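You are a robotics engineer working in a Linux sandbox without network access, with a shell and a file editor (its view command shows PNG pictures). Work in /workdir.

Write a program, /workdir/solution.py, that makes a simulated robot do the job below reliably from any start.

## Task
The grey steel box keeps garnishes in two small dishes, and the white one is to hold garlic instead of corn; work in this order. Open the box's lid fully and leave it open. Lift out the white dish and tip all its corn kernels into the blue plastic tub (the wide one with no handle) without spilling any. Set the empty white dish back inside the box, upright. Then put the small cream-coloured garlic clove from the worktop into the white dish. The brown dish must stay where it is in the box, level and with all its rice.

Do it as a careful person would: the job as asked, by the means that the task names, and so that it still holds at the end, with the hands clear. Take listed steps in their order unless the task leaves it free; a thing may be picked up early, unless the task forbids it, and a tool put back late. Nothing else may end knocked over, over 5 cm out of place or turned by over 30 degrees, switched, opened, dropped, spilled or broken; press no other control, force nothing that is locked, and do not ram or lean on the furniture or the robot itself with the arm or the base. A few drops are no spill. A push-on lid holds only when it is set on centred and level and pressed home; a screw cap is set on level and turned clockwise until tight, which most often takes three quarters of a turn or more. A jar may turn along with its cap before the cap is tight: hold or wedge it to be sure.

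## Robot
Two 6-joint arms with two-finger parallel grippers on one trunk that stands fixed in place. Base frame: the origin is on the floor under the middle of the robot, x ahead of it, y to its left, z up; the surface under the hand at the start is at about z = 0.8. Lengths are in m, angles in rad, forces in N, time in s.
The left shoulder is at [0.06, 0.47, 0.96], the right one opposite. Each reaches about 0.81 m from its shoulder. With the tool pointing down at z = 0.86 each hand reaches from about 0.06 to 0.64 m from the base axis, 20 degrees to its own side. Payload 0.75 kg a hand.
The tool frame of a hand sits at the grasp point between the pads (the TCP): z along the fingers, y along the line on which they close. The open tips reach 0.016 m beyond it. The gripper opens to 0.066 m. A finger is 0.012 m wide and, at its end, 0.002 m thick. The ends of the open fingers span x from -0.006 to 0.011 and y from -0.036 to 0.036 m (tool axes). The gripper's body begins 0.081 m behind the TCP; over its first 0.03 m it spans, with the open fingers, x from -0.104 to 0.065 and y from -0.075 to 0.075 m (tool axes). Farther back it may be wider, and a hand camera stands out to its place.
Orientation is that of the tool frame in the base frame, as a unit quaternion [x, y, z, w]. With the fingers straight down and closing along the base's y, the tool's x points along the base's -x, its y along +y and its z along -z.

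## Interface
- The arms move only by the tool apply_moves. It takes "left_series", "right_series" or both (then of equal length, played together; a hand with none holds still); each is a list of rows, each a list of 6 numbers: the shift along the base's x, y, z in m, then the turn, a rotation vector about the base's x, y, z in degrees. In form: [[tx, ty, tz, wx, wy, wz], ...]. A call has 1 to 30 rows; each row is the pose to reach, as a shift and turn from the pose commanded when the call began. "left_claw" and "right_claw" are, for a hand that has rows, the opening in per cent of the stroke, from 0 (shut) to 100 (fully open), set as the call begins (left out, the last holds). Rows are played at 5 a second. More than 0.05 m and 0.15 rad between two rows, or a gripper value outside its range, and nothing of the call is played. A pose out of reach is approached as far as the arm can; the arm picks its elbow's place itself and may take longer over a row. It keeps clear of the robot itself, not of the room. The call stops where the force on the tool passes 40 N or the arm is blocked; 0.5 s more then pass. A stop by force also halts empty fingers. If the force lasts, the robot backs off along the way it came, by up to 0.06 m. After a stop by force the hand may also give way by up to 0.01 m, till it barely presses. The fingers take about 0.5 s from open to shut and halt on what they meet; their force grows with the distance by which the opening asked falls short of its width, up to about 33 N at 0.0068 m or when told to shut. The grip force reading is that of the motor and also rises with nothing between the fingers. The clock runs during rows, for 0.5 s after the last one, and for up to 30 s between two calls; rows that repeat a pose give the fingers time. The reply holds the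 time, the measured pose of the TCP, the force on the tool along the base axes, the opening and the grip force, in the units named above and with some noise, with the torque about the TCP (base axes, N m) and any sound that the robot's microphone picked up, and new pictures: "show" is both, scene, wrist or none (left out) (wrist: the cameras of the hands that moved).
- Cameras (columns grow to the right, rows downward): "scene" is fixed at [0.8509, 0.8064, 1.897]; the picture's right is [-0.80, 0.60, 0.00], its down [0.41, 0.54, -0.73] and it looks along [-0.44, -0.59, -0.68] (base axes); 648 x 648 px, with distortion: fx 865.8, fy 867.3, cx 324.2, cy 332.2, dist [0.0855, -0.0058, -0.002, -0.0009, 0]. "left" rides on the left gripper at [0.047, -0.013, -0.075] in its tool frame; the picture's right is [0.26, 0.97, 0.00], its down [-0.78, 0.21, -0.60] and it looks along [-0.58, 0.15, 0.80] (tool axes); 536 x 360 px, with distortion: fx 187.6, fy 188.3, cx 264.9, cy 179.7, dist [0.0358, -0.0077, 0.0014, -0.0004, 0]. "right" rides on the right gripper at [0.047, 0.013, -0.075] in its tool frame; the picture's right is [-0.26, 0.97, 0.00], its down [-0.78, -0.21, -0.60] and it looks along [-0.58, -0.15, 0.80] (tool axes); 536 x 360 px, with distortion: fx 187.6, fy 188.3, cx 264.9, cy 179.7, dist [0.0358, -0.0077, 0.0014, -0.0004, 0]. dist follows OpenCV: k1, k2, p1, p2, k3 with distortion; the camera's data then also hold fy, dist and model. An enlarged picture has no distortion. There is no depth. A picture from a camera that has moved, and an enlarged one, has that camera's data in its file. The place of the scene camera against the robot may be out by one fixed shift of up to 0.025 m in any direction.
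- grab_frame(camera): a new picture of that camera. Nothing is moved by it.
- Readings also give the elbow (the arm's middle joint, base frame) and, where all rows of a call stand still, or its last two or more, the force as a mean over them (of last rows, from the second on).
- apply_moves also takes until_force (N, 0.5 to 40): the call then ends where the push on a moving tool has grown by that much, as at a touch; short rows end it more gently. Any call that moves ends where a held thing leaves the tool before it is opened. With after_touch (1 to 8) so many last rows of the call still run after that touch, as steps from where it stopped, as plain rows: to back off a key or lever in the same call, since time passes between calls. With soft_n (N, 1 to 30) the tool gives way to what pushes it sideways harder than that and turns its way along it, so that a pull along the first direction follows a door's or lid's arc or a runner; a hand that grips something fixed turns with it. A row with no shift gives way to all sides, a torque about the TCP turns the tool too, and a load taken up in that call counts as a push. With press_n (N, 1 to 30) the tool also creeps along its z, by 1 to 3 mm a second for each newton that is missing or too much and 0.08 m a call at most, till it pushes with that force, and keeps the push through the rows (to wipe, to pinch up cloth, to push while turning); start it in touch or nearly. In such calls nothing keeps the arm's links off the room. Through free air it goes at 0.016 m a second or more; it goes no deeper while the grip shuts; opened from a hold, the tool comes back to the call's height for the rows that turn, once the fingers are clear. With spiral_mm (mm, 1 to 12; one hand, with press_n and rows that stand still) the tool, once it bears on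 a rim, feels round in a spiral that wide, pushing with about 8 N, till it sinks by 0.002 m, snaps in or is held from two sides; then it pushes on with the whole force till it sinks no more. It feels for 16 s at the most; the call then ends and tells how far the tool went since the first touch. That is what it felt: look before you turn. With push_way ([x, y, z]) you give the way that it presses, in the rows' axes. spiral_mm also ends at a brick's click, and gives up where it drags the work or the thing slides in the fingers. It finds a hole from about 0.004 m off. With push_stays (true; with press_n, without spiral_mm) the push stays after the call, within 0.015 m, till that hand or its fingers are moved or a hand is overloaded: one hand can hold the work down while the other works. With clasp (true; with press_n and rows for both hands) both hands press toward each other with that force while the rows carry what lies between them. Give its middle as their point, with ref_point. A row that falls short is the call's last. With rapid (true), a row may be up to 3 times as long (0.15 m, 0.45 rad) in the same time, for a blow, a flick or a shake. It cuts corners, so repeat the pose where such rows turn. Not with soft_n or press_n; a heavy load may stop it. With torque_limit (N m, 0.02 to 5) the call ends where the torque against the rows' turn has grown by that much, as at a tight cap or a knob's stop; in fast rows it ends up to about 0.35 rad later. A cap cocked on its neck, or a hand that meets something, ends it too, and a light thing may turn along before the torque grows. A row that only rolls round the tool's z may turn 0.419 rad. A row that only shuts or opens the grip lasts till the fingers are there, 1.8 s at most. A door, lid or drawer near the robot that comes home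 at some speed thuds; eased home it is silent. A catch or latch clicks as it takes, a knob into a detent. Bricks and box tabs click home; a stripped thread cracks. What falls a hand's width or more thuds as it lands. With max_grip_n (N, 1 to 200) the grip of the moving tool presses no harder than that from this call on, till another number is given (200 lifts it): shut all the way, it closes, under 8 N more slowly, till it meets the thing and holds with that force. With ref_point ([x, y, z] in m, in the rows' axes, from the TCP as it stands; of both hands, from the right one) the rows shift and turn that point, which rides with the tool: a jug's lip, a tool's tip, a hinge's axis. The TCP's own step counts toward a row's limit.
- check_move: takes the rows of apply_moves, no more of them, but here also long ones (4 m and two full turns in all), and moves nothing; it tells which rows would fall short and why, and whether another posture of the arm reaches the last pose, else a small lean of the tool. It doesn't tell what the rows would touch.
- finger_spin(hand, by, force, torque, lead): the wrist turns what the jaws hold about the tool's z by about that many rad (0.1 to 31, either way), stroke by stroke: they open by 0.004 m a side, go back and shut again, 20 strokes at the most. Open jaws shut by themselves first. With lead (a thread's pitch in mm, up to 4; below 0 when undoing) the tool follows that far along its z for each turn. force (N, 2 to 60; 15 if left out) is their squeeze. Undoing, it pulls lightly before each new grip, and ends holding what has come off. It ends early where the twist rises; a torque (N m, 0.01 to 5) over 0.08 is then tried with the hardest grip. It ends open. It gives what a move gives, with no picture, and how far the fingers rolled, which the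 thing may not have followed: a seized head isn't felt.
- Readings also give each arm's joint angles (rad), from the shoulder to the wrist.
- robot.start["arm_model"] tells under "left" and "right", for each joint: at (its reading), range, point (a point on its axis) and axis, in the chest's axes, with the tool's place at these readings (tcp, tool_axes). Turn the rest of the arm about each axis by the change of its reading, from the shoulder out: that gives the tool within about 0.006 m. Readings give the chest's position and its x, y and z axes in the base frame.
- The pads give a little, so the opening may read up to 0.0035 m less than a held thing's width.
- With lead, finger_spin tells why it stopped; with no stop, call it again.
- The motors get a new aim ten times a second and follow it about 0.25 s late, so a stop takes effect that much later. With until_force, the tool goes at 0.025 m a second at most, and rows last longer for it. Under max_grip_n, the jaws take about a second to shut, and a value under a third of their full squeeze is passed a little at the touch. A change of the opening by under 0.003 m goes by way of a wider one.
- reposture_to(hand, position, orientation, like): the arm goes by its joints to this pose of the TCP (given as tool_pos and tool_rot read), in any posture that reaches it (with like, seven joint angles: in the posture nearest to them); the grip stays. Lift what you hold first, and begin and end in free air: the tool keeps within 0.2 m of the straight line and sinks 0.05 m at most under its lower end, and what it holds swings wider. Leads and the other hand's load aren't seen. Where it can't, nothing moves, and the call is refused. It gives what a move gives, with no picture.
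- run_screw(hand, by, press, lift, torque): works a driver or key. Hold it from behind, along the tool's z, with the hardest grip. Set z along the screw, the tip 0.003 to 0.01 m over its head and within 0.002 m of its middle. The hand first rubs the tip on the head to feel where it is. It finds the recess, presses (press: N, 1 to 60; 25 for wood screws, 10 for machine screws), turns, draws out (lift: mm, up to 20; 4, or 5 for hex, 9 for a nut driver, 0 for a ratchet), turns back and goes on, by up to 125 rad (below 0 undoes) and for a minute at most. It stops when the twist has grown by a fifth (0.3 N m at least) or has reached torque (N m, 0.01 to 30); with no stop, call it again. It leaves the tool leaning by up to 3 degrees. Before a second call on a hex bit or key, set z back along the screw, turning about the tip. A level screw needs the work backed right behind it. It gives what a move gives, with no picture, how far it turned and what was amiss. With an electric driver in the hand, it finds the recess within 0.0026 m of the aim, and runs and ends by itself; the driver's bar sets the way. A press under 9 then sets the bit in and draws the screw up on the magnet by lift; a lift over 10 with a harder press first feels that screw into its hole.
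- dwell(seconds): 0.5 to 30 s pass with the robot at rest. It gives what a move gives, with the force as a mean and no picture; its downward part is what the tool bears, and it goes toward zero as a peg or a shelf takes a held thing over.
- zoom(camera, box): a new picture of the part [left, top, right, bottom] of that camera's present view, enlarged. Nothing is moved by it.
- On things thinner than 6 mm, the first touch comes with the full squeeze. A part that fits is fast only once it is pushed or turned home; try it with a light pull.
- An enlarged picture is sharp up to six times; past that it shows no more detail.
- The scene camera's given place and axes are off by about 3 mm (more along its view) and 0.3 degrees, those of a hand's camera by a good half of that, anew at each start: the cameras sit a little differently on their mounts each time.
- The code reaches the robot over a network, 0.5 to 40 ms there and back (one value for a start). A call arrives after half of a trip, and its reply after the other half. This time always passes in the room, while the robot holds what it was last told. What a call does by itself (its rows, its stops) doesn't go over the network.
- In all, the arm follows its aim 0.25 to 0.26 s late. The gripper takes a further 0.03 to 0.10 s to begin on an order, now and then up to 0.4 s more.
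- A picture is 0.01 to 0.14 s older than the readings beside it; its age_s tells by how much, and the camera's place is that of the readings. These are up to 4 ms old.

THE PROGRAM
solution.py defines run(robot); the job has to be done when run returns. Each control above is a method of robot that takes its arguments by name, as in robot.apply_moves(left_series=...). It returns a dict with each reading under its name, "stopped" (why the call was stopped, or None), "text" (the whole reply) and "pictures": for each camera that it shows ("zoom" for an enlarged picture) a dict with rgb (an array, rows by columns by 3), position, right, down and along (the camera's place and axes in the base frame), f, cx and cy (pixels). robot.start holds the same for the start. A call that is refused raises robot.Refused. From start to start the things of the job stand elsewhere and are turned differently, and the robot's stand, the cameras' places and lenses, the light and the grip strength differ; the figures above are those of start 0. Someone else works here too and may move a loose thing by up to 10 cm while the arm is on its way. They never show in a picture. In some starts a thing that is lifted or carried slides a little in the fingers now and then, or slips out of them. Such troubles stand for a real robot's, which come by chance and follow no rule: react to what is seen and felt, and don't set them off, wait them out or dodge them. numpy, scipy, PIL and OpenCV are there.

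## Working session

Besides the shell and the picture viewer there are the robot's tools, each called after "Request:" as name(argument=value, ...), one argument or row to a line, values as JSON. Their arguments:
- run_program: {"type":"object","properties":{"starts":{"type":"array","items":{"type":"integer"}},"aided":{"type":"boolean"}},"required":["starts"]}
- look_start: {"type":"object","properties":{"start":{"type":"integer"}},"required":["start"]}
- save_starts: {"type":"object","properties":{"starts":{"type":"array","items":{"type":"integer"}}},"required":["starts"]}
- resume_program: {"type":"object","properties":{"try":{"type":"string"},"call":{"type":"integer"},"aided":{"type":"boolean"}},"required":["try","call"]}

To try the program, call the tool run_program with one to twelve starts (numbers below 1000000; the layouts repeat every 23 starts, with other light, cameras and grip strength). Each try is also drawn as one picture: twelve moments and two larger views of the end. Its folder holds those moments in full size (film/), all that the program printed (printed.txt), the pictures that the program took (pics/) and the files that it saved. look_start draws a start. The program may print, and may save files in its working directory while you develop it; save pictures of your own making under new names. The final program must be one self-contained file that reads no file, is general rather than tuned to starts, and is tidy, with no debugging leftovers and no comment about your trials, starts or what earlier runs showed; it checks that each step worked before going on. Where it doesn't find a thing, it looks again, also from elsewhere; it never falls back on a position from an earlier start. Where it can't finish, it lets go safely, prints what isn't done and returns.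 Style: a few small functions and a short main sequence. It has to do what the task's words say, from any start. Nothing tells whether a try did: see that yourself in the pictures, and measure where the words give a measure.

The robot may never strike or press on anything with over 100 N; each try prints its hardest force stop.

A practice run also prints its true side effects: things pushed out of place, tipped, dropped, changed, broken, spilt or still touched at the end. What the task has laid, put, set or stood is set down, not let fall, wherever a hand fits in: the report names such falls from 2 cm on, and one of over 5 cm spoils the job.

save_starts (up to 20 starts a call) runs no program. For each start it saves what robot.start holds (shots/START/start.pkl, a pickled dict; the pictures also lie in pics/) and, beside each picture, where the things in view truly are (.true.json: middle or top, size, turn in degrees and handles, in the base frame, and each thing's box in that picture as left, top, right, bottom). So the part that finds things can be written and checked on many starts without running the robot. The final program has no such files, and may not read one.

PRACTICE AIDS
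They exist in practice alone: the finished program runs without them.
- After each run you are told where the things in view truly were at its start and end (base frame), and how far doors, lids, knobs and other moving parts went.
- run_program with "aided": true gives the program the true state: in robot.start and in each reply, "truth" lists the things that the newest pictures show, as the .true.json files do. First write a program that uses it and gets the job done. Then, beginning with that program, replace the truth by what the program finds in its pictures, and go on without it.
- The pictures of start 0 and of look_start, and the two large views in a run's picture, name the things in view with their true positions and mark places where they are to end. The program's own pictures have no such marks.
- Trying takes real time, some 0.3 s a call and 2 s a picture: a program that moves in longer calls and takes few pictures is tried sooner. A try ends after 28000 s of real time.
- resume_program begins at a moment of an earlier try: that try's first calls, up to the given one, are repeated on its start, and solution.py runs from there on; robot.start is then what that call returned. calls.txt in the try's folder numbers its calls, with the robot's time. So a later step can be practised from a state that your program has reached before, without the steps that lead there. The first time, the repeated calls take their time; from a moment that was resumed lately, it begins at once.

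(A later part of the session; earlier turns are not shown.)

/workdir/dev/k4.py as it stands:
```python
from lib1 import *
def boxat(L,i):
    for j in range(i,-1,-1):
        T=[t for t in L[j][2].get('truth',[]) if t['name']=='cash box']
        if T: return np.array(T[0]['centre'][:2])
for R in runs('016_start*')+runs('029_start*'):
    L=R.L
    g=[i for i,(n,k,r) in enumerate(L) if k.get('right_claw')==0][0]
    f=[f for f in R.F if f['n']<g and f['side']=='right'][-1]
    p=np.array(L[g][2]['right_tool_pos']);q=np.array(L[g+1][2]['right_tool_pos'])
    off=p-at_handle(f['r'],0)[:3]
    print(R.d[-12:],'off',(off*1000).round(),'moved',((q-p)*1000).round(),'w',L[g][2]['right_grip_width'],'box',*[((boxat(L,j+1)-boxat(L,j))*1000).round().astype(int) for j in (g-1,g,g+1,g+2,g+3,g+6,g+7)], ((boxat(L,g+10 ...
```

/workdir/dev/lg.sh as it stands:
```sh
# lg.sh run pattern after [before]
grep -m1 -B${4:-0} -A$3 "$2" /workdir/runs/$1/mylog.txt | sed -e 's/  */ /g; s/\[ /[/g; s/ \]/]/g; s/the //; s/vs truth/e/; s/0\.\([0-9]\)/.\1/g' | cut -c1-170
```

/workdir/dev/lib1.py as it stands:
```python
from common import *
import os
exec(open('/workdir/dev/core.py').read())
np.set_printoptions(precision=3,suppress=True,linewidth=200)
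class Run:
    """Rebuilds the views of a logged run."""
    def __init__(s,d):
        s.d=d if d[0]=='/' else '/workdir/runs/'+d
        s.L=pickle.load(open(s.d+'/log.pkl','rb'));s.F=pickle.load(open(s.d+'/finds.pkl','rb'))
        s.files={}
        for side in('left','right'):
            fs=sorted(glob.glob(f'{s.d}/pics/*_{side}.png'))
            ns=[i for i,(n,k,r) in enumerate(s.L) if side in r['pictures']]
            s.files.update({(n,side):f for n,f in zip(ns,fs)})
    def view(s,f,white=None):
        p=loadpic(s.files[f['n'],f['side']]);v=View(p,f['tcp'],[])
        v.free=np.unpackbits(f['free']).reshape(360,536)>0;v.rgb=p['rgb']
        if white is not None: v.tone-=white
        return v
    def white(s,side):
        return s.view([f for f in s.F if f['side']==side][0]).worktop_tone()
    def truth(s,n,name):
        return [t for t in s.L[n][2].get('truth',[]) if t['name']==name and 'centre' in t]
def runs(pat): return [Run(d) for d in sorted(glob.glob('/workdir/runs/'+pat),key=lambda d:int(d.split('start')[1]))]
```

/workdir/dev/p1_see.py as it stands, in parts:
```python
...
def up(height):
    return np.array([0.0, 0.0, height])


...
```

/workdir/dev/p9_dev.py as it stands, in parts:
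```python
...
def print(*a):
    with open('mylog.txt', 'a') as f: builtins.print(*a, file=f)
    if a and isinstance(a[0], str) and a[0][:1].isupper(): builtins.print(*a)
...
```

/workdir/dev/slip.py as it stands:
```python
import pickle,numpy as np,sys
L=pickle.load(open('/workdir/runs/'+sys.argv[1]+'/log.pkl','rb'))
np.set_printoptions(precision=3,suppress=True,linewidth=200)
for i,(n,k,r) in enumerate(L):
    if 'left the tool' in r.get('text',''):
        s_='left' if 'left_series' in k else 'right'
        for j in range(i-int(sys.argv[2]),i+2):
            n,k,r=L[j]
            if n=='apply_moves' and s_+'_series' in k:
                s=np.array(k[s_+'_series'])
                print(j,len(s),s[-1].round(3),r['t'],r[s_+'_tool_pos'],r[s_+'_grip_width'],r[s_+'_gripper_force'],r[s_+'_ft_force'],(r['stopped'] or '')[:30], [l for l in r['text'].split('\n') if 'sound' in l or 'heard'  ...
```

```bash
cd /workdir/dev; sed -i "s/if t\['name'\]=='cash box'\]/if t['name']=='cash box' and 'centre' in t]/" k4.py; python k4.py; cat > k6.py <<'E'
from lib1 import *
for R in runs('015_start*')+runs('016_start*')+runs('029_start*'):
    o=[]
    for i,(n,k,r) in enumerate(R.L):
        if r.get('stopped') and 'force' in r['stopped']:
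            s='left' if 'left_series' in k else 'right'
            rot=Rotation.from_quat(r[s+'_tool_rot']);p=np.array(r[s+'_tool_pos'])
            o.append(f"{i}{s[0]} rows{len(k[s+'_series'])} z{p[2]:.3f} span{norm(p-rot.apply(up(.2))-[.06,.47 if s=='left' else -.47,.96]):.2f}")
    if o: print(R.d[-12:],o)
E
python k6.py
```

```text
016_start100 off [-0.  3. -1.] moved [67. -6. 78.] w 0.0058 box [3 1] [-3 -6] [0 0] [0 0] [0 0] [0 0] [0 0] [ 0. -5.]
016_start101 off [-1. -0. -2.] moved [67. -6. 81.] w 0.005 box [-1  0] [-2 -6] [0 0] [0 0] [0 0] [0 0] [0 0] [-3. -6.]
016_start102 off [-2.  0. -2.] moved [68. -3. 81.] w 0.0046 box [1 0] [-2 -3] [0 0] [0 0] [0 0] [0 0] [0 0] [-1. -3.]
016_start103 off [1. 3. 0.] moved [66. -6. 80.] w 0.0051 box [1 0] [-3 -6] [0 0] [0 0] [0 0] [0 0] [1 0] [-1. -6.]
016_start104 off [-1.  1. -1.] moved [66. -5. 81.] w 0.0052 box [1 0] [-2 -6] [0 0] [0 0] [0 0] [0 0] [4 4] [ 3. -2.]
016_start105 off [1. 2. 0.] moved [69. -4. 80.] w 0.0051 box [0 0] [-1 -3] [0 0] [0 0] [0 0] [0 0] [2 2] [ 1. -1.]
016_start106 off [-1.  3. -0.] moved [68. -8. 79.] w 0.0058 box [5 1] [-4 -7] [0 0] [0 0] [0 0] [0 0] [3 3] [ 5. -3.]
016_start107 off [-2.  1. -1.] moved [66. -3. 80.] w 0.0056 box [0 0] [-2 -3] [1 0] [ 0 -1] [-1  0] [0 0] [1 2] [ 0. -2.]
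016_start108 off [-1.  0. -2.] moved [69. -2. 80.] w 0.0051 box [0 0] [-2 -2] [0 0] [0 0] [0 0] [0 0] [0 0] [-2. -2.]
016_start109 off [0. 2. 0.] moved [68. -6. 79.] w 0.0051 box [1 0] [-2 -5] [0 0] [0 0] [0 0] [0 0] [0 0] [ 0. -5.]
016_start110 off [-0.  2. -1.] moved [69. -5. 80.] w 0.0056 box [1 0] [-1 -4] [0 0] [0 0] [0 0] [0 0] [0 0] [ 0. -4.]
016_start111 off [-3.  5. -0.] moved [71. -3. 83.] w 0.0076 box [4 1] [ 2 -4] [0 0] [0 0] [0 0] [0 0] [0 0] [ 6. -3.]
029_start112 off [ 2.  2. 10.] moved [63.  1. 73.] w 0.0078 box [-1  0] [11  1] [0 0] [ 4 -4] [0 0] [0 0] [0 0] [14. -3.]
029_start113 off [-0.  1.  0.] moved [68. -2. 84.] w 0.0075 box [2 1] [-2 -3] [0 0] [0 0] [0 0] [0 0] [3 2] [3. 0.]
029_start114 off [-4.  2. -1.] moved [73.  0. 85.] w 0.0076 box [3 1] [3 1] [0 0] [0 0] [0 0] [0 0] [0 0] [6. 2.]
029_start115 off [-0.  3.  0.] moved [66. -5. 79.] w 0.0058 box [1 0] [-1 -5] [0 0] [0 0] [0 0] [0 0] [0 0] [ 0. -5.]
029_start116 off [-4.  1. -3.] moved [73. -2. 81.] w 0.0053 box [2 0] [ 0 -2] [0 0] [0 0] [0 0] [0 0] [0 0] [ 2. -2.]
029_start117 off [-1.  0.  0.] moved [70. -2. 80.] w 0.0053 box [1 0] [-2 -2] [0 0] [ 1 -1] [ 1 -1] [0 0] [0 0] [ 1. -4.]
029_start118 off [-2.  1. -2.] moved [68. -6. 80.] w 0.0051 box [2 0] [-4 -5] [0 0] [0 0] [0 0] [0 0] [5 5] [4. 0.]
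029_start119 off [ 2.  3. 10.] moved [63. -4. 72.] w 0.0077 box [3 1] [13 -3] [0 0] [ 4 -3] [0 0] [0 0] [0 0] [20. -5.]
029_start120 off [-3.  1. -3.] moved [70. -7. 81.] w 0.0053 box [2 0] [-3 -6] [ 0 -1] [0 0] [0 0] [1 1] [8 8] [9. 2.]
029_start121 off [3. 3. 3.] moved [67. -4. 77.] w 0.0072 box [-2  0] [-2 -4] [0 0] [0 0] [0 0] [0 0] [0 0] [-4. -4.]
029_start122 off [-2.  4. -0.] moved [70. -4. 83.] w 0.0079 box [6 1] [ 0 -4] [0 0] [0 0] [0 0] [0 0] [0 0] [ 6. -3.]
029_start123 off [-1. -1. -2.] moved [69. -2. 79.] w 0.0051 box [0 0] [-1 -2] [0 0] [0 0] [0 0] [0 0] [0 0] [-1. -2.]
s/015_start8 ['112r rows1 z0.818 span0.58']
/015_start12 ['58l rows13 z0.947 span0.59', '59l rows14 z0.941 span0.58']
029_start113 ['127l rows15 z0.905 span0.57', '128l rows18 z0.875 span0.56', '129l rows20 z0.852 span0.55', '130l rows21 z0.894 span0.56']
029_start114 ['174l rows1 z0.817 span0.29', '177l rows1 z0.817 span0.29', '181l rows1 z0.817 span0.29', '185l rows1 z0.817 span0.29', '189l rows1 z0.817 span0.29', '193l rows1 z0.817 span0.29']
```

```bash
cd /workdir/dev; sh lg.sh 029_start112 "slipped out" 28 3 | cut -c1-200; python slip.py 029_start112 1;  python slip.py 029_start113 1; python slip.py 016_start100 1; python slip.py 029_start121 1; ls ../runs | tr '\n' ' ' | cut -c1-2500
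```

```text
59 l glide [.4017 .0395 .8409] err [.7 -.7 .8] w .0173 [[-2,2,-2 -1,0,-1 0,-1,1 1,-1,2 1,-1,1 1,-1,0]]
60 l grip 0 w .0042 moved [-.1 -.2 -.5]
61 l t92 to [.4031 .0363 .9669] [-64. 18. 34.] err [-3.1 3.4 -24.3] F [6. -7. 4.] w .0 stopped in row 11 (left hand): held thing left the tool; the commanded pose is now 
Trouble: what left hand held slipped out
62 l grip .02 w .0201 moved [-.6 .8 -15.2]
63 l t98 to [.3 .38 1.1] [-20. 0. 0.] err [2.4 -2.6 1.9] F [7. -3. -2.] w .0201 
64 r grip .037 w .0368 moved [-1.7 -1.6 .7]
65 r t101 to [.3 -.38 1.1] [20. 0. 0.] err [.1 -.6 3.6] F [-1. -1. -2.] w .0368 
66 l t104 to [.4 .22 1.11] [-36. 0. -36.] err [2. -.4 4.5] F [-15. 13. -12.] w .0201 
67 l grip .066 w .066 moved [.3 -.4 -.1]
 see 68 l tub [.4582 .3075 .7985 .3597] e [.2 4.5 -1.5] [.0, .77, .02]
69 l t109 to [.4256 .0533 .9807] [-49. 10. -49.] err [2.1 1.2 3.8] F [4. -3. 6.] w .066 
 see 70 l white dish [.4057 .0399 .8077 2.4175] e [4.7 -1.1 3.7] [.0, -.13, -.67]
yellow 1807
best white dish 7.6 [-.041 .006 .033 -63.743 18. 34.257]
best white dish 4.9 [.006 -.039 .033 8.868 14.802 1.381]
72 l t115 to [.3904 -.0029 .923] [9. 15. 1.] err [.6 .7 1.4] F [6. -9. 5.] w .0171 
 see 73 l white dish [.3991 .0383 .807 2.6164] e [-1.9 -2.7 3.] [.0, -.17, -.68]
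80 l glide [.3925 -.0031 .8885] err [-1.1 .8 -1.1] w .0171 [[0,0,-1 -1,-1,4 -1,-1,2 0,0,0 0,0,-1 0,1,1 -1,1,-2]]
 see 81 l white dish [.4017 .0371 .8072 -3.769] e [.7 -3.9 3.2] [.0, -.37, -.79]
86 l glide [.4007 -.0035 .8674] err [-1.1 .3 -1.] w .0171 [[0,0,0 0,0,0 1,-1,2 1,-1,1 0,0,-3]]
 see 87 l white dish [.4011 .0375 .8063 -3.4431] e [.1 -3.5 2.3] [.0, -.37, -.75]
93 l glide [.4072 -.002 .8395] err [-0. .7 .6] w .0171 [[0,-1,3 0,0,-1 0,0,0 0,0,0 0,0,0 0,1,0]]
94 l grip 0 w .005 moved [.7 .4 -.9]
95 l t136 to [.4092 -.0008 .9636] [9. 15. 1.] err [-2.5 1. -16.] F [-5. 8. -7.] w .0028 
best tub 9.4 -117.954
96 l t141 to [.4291 .3259 .9584] [-118. 3. 34.] err [2.3 -3.3 -7.1] F [16. -7. -3.] w .0028 
 see 97 l tub [.4605 .3061 .7985 -2.6997] e [2.5 3.1 -1.5] [.0, .78, .01]
98 l t144 to [.4315 .3245 .9733] [-118. -60. 34.] err [-.1 -1.3 6.3] F [-2. 5. 1.] w .0028 
99 l t148 to [.409 .2821 .9575] [-118. -104. 34.] err [-.4 -.6 6.5] F [-4. 6. 5.] w .0028 
100 l t152 to [.4314 .3244 .9584] [-118. 3. 34.] err [-2.2 -.7 -.2] F [-8. 3. -6.] w .0028 
101 l t156 to [.4017 .0395 .9209] [-64. 18. 34.] err [.9 .3 7.2] F [2. -1. 5.] w .0021 
60 5 [0. 0. 0. 0. 0. 0.] 89.4 [0.4023, 0.0386, 0.8412] 0.0042 24.0 [0.1, -0.8, 6.4]  []
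61 11 [0.   0.   0.13 0.   0.   0.  ] 92.5 [0.4, 0.0397, 0.9426] 0.0 18.3 [6.1, -7.4, 4.2] stopped in row 11 (left hand): []
62 5 [ 0.     0.     0.    -1.926 -2.907  0.539] 94.9 [0.3994, 0.0405, 0.9274] 0.0201 0.1 [14.2, -18.2, -0.2]  []
61 5 [ 0.  0.  0. -0.  0.  0.] 90.1 [0.4387, -0.0567, 0.8431] 0.0039 22.2 [-17.7, 23.4, 0.6]  []
62 11 [-0.009  0.011  0.13   0.    -0.    -0.   ] 92.8 [0.435, -0.0531, 0.9322] 0.0004 17.0 [5.3, -6.1, 6.4] stopped in row 11 (left hand): []
63 5 [ 0.     0.     0.    -1.954 -2.85   0.231] 95.0 [0.4357, -0.0507, 0.9037] 0.02 0.1 [23.1, -30.1, 0.4]  []
131 8 [ 0.05  -0.034  0.028 -7.426 -6.281  5.864] 185.8 [0.4394, -0.0635, 0.9207] 0.0 17.0 [15.7, -21.1, 2.7]  []
132 1 [-0.001  0.008 -0.012 -0.    -0.     0.   ] 186.4 [0.4383, -0.0619, 0.9137] 0.0 17.8 [-13.5, 18.3, -6.2] stopped in row 1 (left hand):  []
133 5 [ 0.     0.     0.    -0.217  0.671  0.724] 188.8 [0.4358, -0.0638, 0.9138] 0.0195 0.2 [6.7, -11.8, 2.4]  []
70 5 [  0.002   0.015  -0.002 -32.611   5.053   0.   ] 104.0 [0.3688, 0.1204, 0.9789] 0.0 24.3 [-11.3, 9.0, -4.5] stopped in row 1 (left hand):  []
71 5 [ 0.     0.     0.    -7.618  0.136 -0.586] 105.6 [0.3695, 0.1175, 0.9726] 0.0199 0.1 [11.2, -8.1, 1.2]  []
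123 10 [0. 0. 0. 0. 0. 0.] 173.8 [0.299, 0.0763, 0.8175] 0.0151 8.0 [-2.6, -3.5, 3.7]  []
124 6 [-0.006 -0.014  0.084  0.     0.     0.   ] 176.0 [0.2928, 0.0607, 0.8756] 0.0002 16.6 [-4.4, -9.7, -1.9] stopped in row 6 (right hand): []
002_start1 004_start1 005_start1 006_start0 006_start10 006_start15 006_start2 006_start20 006_start4 007_start1 008_start1 009_start1 010_start1 011_start0 011_start10 011_start2 011_start4 012_start0 013_start10 013_start15 013_start16 013_start2 013_start20 013_start22 013_start4 013_start7 014_start11 014_start12 014_start13 014_start14 014_start16 014_start17 014_start3 014_start4 014_start5 014_start6 014_start8 014_start9 015_start12 015_start16 015_start4 015_start8 016_start100 016_start101 016_start102 016_start103 016_start104 016_start105 016_start106 016_start107 016_start108 016_start109 016_start110 016_start111 017_start100 018_start103 019_start103 020_start103 021_start103 022_start103 023_start103 024_start103 025_start103 026_start103 027_start109 028_start109 029_start112 029_start113 029_start114 029_start115 029_start116 029_start117 029_start118 029_start119 029_start120 029_start121 029_start122 029_start123 
```

```bash
cd /workdir/dev; cat > k7.py <<'E'
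from lib1 import *
import sys
def dishat(L,i):
    for j in range(i,-1,-1):
        T=[t for t in L[j][2].get('truth',[]) if t['name']=='dip dish' and 'centre' in t]
        if T: return max(T,key=lambda t:t['centre'][1])
for R in sum([runs(a+'_start*') for a in sys.argv[1:]],[]):
    L=R.L
    G=[i for i,(n,k,r) in enumerate(L) if k.get('left_claw')==0 and k.get('max_grip_n')==200]
    for g in G[:1]:
        r=L[g][2];rot=Rotation.from_quat(r['left_tool_rot']);p=np.array(r['left_tool_pos'])
        a,b,c=dishat(L,g-1),dishat(L,g),dishat(L,g+1)
        d=p-a['centre'];z=rot.apply([0,0,1]);y=rot.apply([0,1,0])
        sl=[i for i in range(g,g+8) if 'left the tool' in L[i][2].get('text','')]
        print(R.d[-12:],'r %.1f z %.1f'%(norm(d[:2])*1e3,p[2]*1e3-834),'out %.0f'%np.degrees(np.arcsin(abs(y[2]))),'w %.1f F %.0f'%(r['left_grip_width']*1e3,r['left_gripper_force']),'dish',((np.array(b['centre'])-a['centre'])*1e3).round(),'tilt',b.get('tilt',0),'->',c.get('tilt',0),'w',[round(L[j][2].get('left_grip_width',0)*1e3,1) for j in (g+1,g+2,g+4,g+5,g+6,g+7)],'SLIP %d'%(sl[0]-g) if sl else '')
E
python k7.py 013 014 015 016 029
```

```text
s/013_start2 r 43.5 z 7.1 out 15 w 3.4 F 33 dish [0. 4. 0.] tilt 0 -> 6 w [3.1, 3.1, 3.1, 2.9, 0.0, 2.9] 
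s/013_start7 r 46.2 z 2.9 out 16 w 3.4 F 33 dish [0. 1. 1.] tilt 2 -> 1 w [3.4, 2.8, 2.9, 2.9, 0.0, 2.9] 
/013_start10 r 44.1 z 16.2 out 17 w 2.2 F 22 dish [0. 2. 1.] tilt 4 -> 1 w [2.1, 2.1, 2.1, 2.1, 0.0, 2.1] 
/013_start15 r 45.7 z 0.5 out 11 w 3.4 F 34 dish [-3. -2.  0.] tilt 1 -> 4 w [3.3, 3.3, 3.3, 3.3, 0.0, 3.3] 
/013_start16 r 50.8 z 7.6 out 14 w 2.0 F 33 dish [2. 4. 3.] tilt 8 -> 4 w [1.9, 1.9, 1.9, 1.9, 0.0, 1.9] 
/013_start20 r 43.4 z 5.4 out 17 w 2.0 F 33 dish [-2.  1.  1.] tilt 2 -> 2 w [2.4, 2.4, 2.4, 2.0, 0.0, 2.0] 
/013_start22 r 45.1 z 4.7 out 17 w 3.7 F 29 dish [1. 3. 2.] tilt 5 -> 1 w [3.6, 3.7, 3.4, 3.4, 0.0, 3.4] 
s/014_start3 r 44.8 z 5.1 out 8 w 2.6 F 31 dish [-2.  8.  0.] tilt 0 -> 9 w [1.8, 2.1, 1.9, 0.0, 1.9, 0.0] 
s/014_start4 r 41.9 z 3.1 out 7 w 4.7 F 33 dish [-2.  3.  0.] tilt 0 -> 11 w [3.5, 3.5, 3.5, 0.0, 3.2, 0.0] 
s/014_start5 r 40.4 z 1.3 out 7 w 4.7 F 32 dish [0. 3. 0.] tilt 1 -> 13 w [3.5, 3.3, 2.6, 0.0, 2.6, 0.0] 
s/014_start6 r 39.0 z 6.4 out 8 w 3.7 F 33 dish [ 0. -1.  0.] tilt 0 -> 5 w [3.3, 3.3, 3.2, 0.0, 3.2, 0.0] 
s/014_start8 r 42.5 z 9.1 out 12 w 3.0 F 29 dish [1. 2. 1.] tilt 2 -> 5 w [3.0, 3.0, 2.8, 0.0, 2.8, 0.0] 
s/014_start9 r 46.0 z 9.8 out 7 w 3.2 F 33 dish [-4.  7.  0.] tilt 0 -> 10 w [3.0, 2.8, 2.6, 0.0, 2.6, 0.0] 
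/014_start11 r 44.7 z 6.5 out 8 w 3.7 F 33 dish [-3.  6.  0.] tilt 0 -> 11 w [2.7, 2.8, 2.7, 0.0, 2.7, 0.0] 
/014_start13 r 39.1 z 7.4 out 9 w 3.9 F 33 dish [1. 0. 1.] tilt 2 -> 7 w [3.5, 3.5, 3.6, 0.0, 3.3, 0.0] 
/014_start14 r 45.7 z 5.0 out 12 w 3.5 F 33 dish [-1.  0.  0.] tilt 1 -> 4 w [3.1, 3.0, 3.1, 0.0, 2.8, 0.0] 
/014_start16 r 50.8 z 6.0 out 9 w 0.1 F 26 dish [ 5. -2. -8.] tilt 0 -> 0 w [19.9, 19.9, 19.9, 19.9, 66.0, 0.0] 
/014_start17 r 42.5 z 1.4 out 8 w 4.4 F 20 dish [-3.  1.  0.] tilt 0 -> 9 w [3.4, 4.0, 3.7, 0.0, 3.7, 0.0] 
s/015_start4 r 41.5 z 7.7 out 7 w 4.0 F 33 dish [-1.  0.  1.] tilt 2 -> 10 w [3.4, 3.4, 3.0, 0.0, 3.0, 0.0] 
s/015_start8 r 42.8 z 10.2 out 7 w 3.6 F 29 dish [0. 4. 1.] tilt 2 -> 12 w [2.7, 2.7, 2.7, 0.0, 2.6, 0.0] 
/015_start12 r 41.5 z 9.2 out 12 w 3.5 F 30 dish [1. 0. 1.] tilt 2 -> 6 w [3.5, 3.4, 3.4, 0.0, 3.4, 0.0] 
/015_start16 r 43.6 z 4.6 out 9 w 2.7 F 33 dish [-3.  6.  0.] tilt 1 -> 5 w [2.8, 2.8, 2.9, 0.0, 2.6, 0.0] 
016_start100 r 46.6 z 11.6 out 10 w 2.3 F 32 dish [-2.  6.  0.] tilt 0 -> 7 w [2.2, 2.2, 2.1, 0.0, 0.0, 0.0] 
016_start101 r 43.6 z 11.4 out 9 w 3.5 F 33 dish [0. 0. 0.] tilt 0 -> 7 w [3.5, 3.2, 3.4, 0.0, 3.4, 0.0] 
016_start102 r 41.8 z 14.8 out 18 w 2.3 F 32 dish [4. 4. 1.] tilt 3 -> 1 w [2.3, 2.3, 2.3, 0.0, 2.4, 0.0] 
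016_start103 r 43.2 z 6.5 out 8 w 4.3 F 33 dish [-3.  4.  0.] tilt 1 -> 10 w [3.2, 3.3, 3.2, 0.0, 3.3, 0.0] 
016_start104 r 41.4 z 9.8 out 12 w 3.4 F 33 dish [2. 0. 0.] tilt 1 -> 6 w [3.3, 3.2, 3.3, 0.0, 3.3, 0.0] 
016_start105 r 43.1 z 5.1 out 11 w 3.9 F 33 dish [-1.  2.  0.] tilt 0 -> 6 w [3.7, 3.8, 3.5, 0.0, 3.5, 0.0] 
016_start106 r 43.2 z 7.1 out 11 w 3.1 F 33 dish [ 0. -1.  0.] tilt 1 -> 5 w [3.1, 3.0, 3.0, 0.0, 3.0, 0.0] 
016_start107 r 40.6 z 5.6 out 12 w 2.0 F 32 dish [ 2. -6.  1.] tilt 2 -> 6 w [1.7, 2.1, 1.9, 0.0, 2.2, 0.0] 
016_start108 r 39.4 z 8.4 out 8 w 3.7 F 24 dish [ 1. -1.  0.] tilt 1 -> 4 w [3.7, 3.6, 3.5, 0.0, 3.7, 0.0] 
016_start109 r 42.5 z 2.1 out 6 w 4.3 F 33 dish [-3.  4.  0.] tilt 1 -> 11 w [2.8, 2.9, 3.0, 0.0, 3.0, 0.0] 
016_start110 r 44.7 z 9.7 out 8 w 4.2 F 34 dish [-4.  2.  0.] tilt 0 -> 10 w [3.1, 3.0, 2.9, 0.0, 2.7, 0.0] 
016_start111 r 40.8 z 6.2 out 10 w 4.0 F 33 dish [0. 1. 0.] tilt 1 -> 9 w [3.3, 3.5, 3.6, 0.0, 3.4, 0.0] 
029_start112 r 43.2 z 7.2 out 9 w 4.2 F 24 dish [-1.  1.  0.] tilt 0 -> 0 w [0.0, 20.1, 20.1, 20.1, 20.1, 66.0] SLIP 1
029_start113 r 45.1 z 9.1 out 10 w 3.9 F 22 dish [-3.  2.  0.] tilt 0 -> 0 w [0.4, 20.0, 20.0, 20.0, 20.0, 66.1] SLIP 1
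029_start114 r 41.8 z 6.4 out 9 w 3.7 F 32 dish [-1.  2.  0.] tilt 1 -> 6 w [3.5, 3.4, 3.6, 3.2, 3.2, 3.2] 
029_start115 r 45.6 z 8.3 out 9 w 3.5 F 31 dish [-3.  7.  0.] tilt 0 -> 11 w [2.4, 2.4, 0.0, 2.4, 2.4, 2.4] 
029_start116 r 42.9 z 4.9 out 7 w 3.1 F 33 dish [-3.  7.  0.] tilt 0 -> 11 w [2.3, 2.5, 2.6, 2.6, 2.7, 2.4] 
029_start117 r 42.4 z 11.6 out 15 w 3.5 F 21 dish [ 1. -1.  0.] tilt 0 -> 6 w [3.5, 3.5, 3.7, 3.2, 3.2, 3.6] 
029_start118 r 39.2 z 1.5 out 7 w 4.0 F 33 dish [-1.  2.  0.] tilt 1 -> 11 w [3.1, 3.2, 3.1, 3.0, 3.0, 3.0] 
029_start119 r 43.4 z 7.4 out 8 w 3.6 F 33 dish [-3.  3.  1.] tilt 3 -> 11 w [2.9, 3.1, 3.0, 2.9, 2.9, 2.9] 
029_start120 r 41.9 z 1.4 out 7 w 4.6 F 31 dish [-2.  2.  0.] tilt 1 -> 13 w [3.3, 3.5, 3.7, 3.3, 3.3, 3.3] 
029_start121 r 44.1 z 6.5 out 7 w 3.3 F 32 dish [-3.  4.  1.] tilt 2 -> 10 w [2.8, 2.8, 2.8, 2.7, 2.7, 2.7] 
029_start122 r 41.9 z 9.0 out 8 w 3.1 F 33 dish [-2.  1.  1.] tilt 3 -> 9 w [3.1, 2.9, 2.9, 2.5, 2.5, 2.5] 
029_start123 r 45.7 z 13.6 out 8 w 2.8 F 23 dish [-2.  6.  0.] tilt 1 -> 10 w [2.0, 2.2, 2.2, 2.0, 2.2, 2.2] 
```

```bash
cd /workdir/dev; python - <<'E'
import pickle
L=pickle.load(open('/workdir/runs/029_start112/log.pkl','rb'))
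print(L[61][2]['text'][:700]); print(L[62][2]['text'][:300])
E
sed -n 58,66p ../runs/029_start112/calls.txt | cut -c1-150
cat > ../solution.py <<'E'
import numpy as np
def run(robot):
    for i in range(11):
        r=robot.apply_moves(left_series=[[0,0,0.0118,0,0,0]])
        T=[t for t in r.get('truth',[]) if t['name']=='dip dish' and 'centre' in t]
        t=max(T,key=lambda t:t['centre'][1]) if T else {}
        print(i,r['left_tool_pos'],r['left_grip_width'],r['left_gripper_force'],t.get('centre'),t.get('tilt'),(r['stopped'] or '')[:50])
E
```

```text
t: 92.5
left_tool_pos: [0.4, 0.0397, 0.9426]
left_tool_rot: [0.75, 0.649, -0.049, 0.122]
left_ft_force: [6.1, -7.4, 4.2]
left_wrist_torque: [0.37, 0.22, -0.04]
left_grip_width: 0.0
left_gripper_force: 18.3
left_joint angles: [0.867, 0.536, 0.0, 1.21, 0.105, 1.154, -0.88]
left_elbow: [0.1905, 0.3147, 1.1853]
right_tool_pos: [0.3002, -0.3807, 1.1037]
right_tool_rot: [-0.174, 0.985, 0.008, -0.006]
right_ft_force: [0.7, -0.2, 2.3]
right_wrist_torque: [0.02, 0.12, 0.03]
right_grip_width: 0.0247
right_gripper_force: 0.1
right_joint angles: [0.342, -0.325, 0.0, 1.763, 0.017, 1.714, -0.007]
right_elbow: [0.0263, -0.4814, 1.2663]
left joints allow a turn about the tool's z of: [2.094, -3.84]
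chest po
t: 94.9
left_tool_pos: [0.3994, 0.0405, 0.9274]
left_tool_rot: [0.747, 0.649, -0.041, 0.136]
left_ft_force: [14.2, -18.2, -0.2]
left_mean force: [15.16, -17.51, 0.28]
left_wrist_torque: [0.41, 0.22, -0.01]
left_grip_width: 0.0201
left_gripper_force: 0.1
left_joint angles: [0.874, 0.524, 0.0, 1.286, 
58 87.0 s apply_moves
59 87.7 s apply_moves
60 89.4 s apply_moves
61 92.5 s apply_moves
62 94.9 s apply_moves
63 98.4 s apply_moves
64 100.2 s apply_moves
65 101.3 s apply_moves
66 103.7 s apply_moves
```

Request:
resume_program(
  try="029_start112",
  call=60,
  aided=true,
)

```text
start 112: the program ran to its end; ended at 97 s after 11 calls; force stops 0; side effects: none; picture: runs/030_start112/film.png
truly, at the start (base frame, m): cash box lid middle [0.429, -0.02, 0.873], turned to -0.0 degrees (shut 0.0, open 100.0); plastic tub middle [0.458, 0.303, 0.845], turned -170.0 degrees; garlic clove middle [0.271, 0.045, 0.807], turned 113.0 degrees; cash box hook middle [0.331, -0.031, 0.834], turned to 80.0 degrees (shut 0.0, open 80.0); cash box middle [0.43, -0.02, 0.832], turned -90.0 degrees; press lever middle [0.65, 0.0, 0.997], turned to 115.0 degrees (shut -14.0, open 115.0)
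truly, at the end (base frame, m): cash box lid middle [0.557, -0.025, 0.953], turned to 100.0 degrees (shut 0.0, open 100.0); dip dish middle [0.417, 0.039, 0.819], turned -89.0 degrees; plastic tub middle [0.458, 0.303, 0.845], turned -170.0 degrees; garlic clove middle [0.271, 0.045, 0.807], turned 113.0 degrees; dip dish middle [0.443, -0.083, 0.819], turned -91.0 degrees; cash box hook middle [0.345, -0.032, 0.834], turned to 80.0 degrees (shut 0.0, open 80.0); cash box middle [0.444, -0.023, 0.832], turned -91.0 degrees; press lever middle [0.65, 0.0, 0.997], turned to 115.0 degrees (shut -14.0, open 115.0); tortilla press middle [0.65, 0.171, 0.843], turned -90.0 degrees; sealed salt shaker middle [0.7, -0.08, 0.844], turned -90.0 degrees; press plate middle [0.647, 0.315, 0.933], turned to 105.0 degrees (shut 0.0, open 105.0); plastic cup middle [0.57, -0.35, 0.854], turned -90.0 degrees; hibiscus jug middle [0.74, -0.2, 0.905], turned -50.0 degrees; chilli middle [0.804, 0.172, 0.808]
truly, parts that move: cash box lid turns from 0 (shut) to 100 (open) degrees: -0 at the start, -0 to 100 on the way, 100 at the end; cash box hook turns from 0 (shut) to 80 (open) degrees: 80 at the start, 80 to 80 on the way, 80 at the end; press lever turns from -14 (shut) to 115 (open) degrees: 115 at the start, 115 to 115 on the way, 115 at the end; press plate turns from 0 (shut) to 105 (open) degrees: 105 at the start, 105 to 105 on the way, 105 at the end
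0 [0.4007, 0.0406, 0.8418] 0.0041 23.7 None None 
1 [0.3986, 0.0433, 0.8435] 0.004 23.8 None None 
2 [0.3975, 0.0439, 0.8502] 0.0035 24.3 None None 
3 [0.3969, 0.0442, 0.8587] 0.0034 24.3 None None 
4 [0.3973, 0.0431, 0.8699] 0.0034 24.1 None None 
5 [0.3973, 0.0429, 0.8824] 0.0058 0.8 None None 
6 [0.3982, 0.0416, 0.8946] 0.0 18.3 None None 
7 [0.3985, 0.0411, 0.898] 0.0 17.4 None None stopped in row 1 (left hand): the held thing left 
8 [0.3964, 0.0431, 0.8989] 0.0 17.8 None None 
9 [0.3963, 0.0429, 0.9053] 0.0 17.9 None None 
10 [0.3965, 0.0424, 0.9124] 0.0 17.7 None None
```

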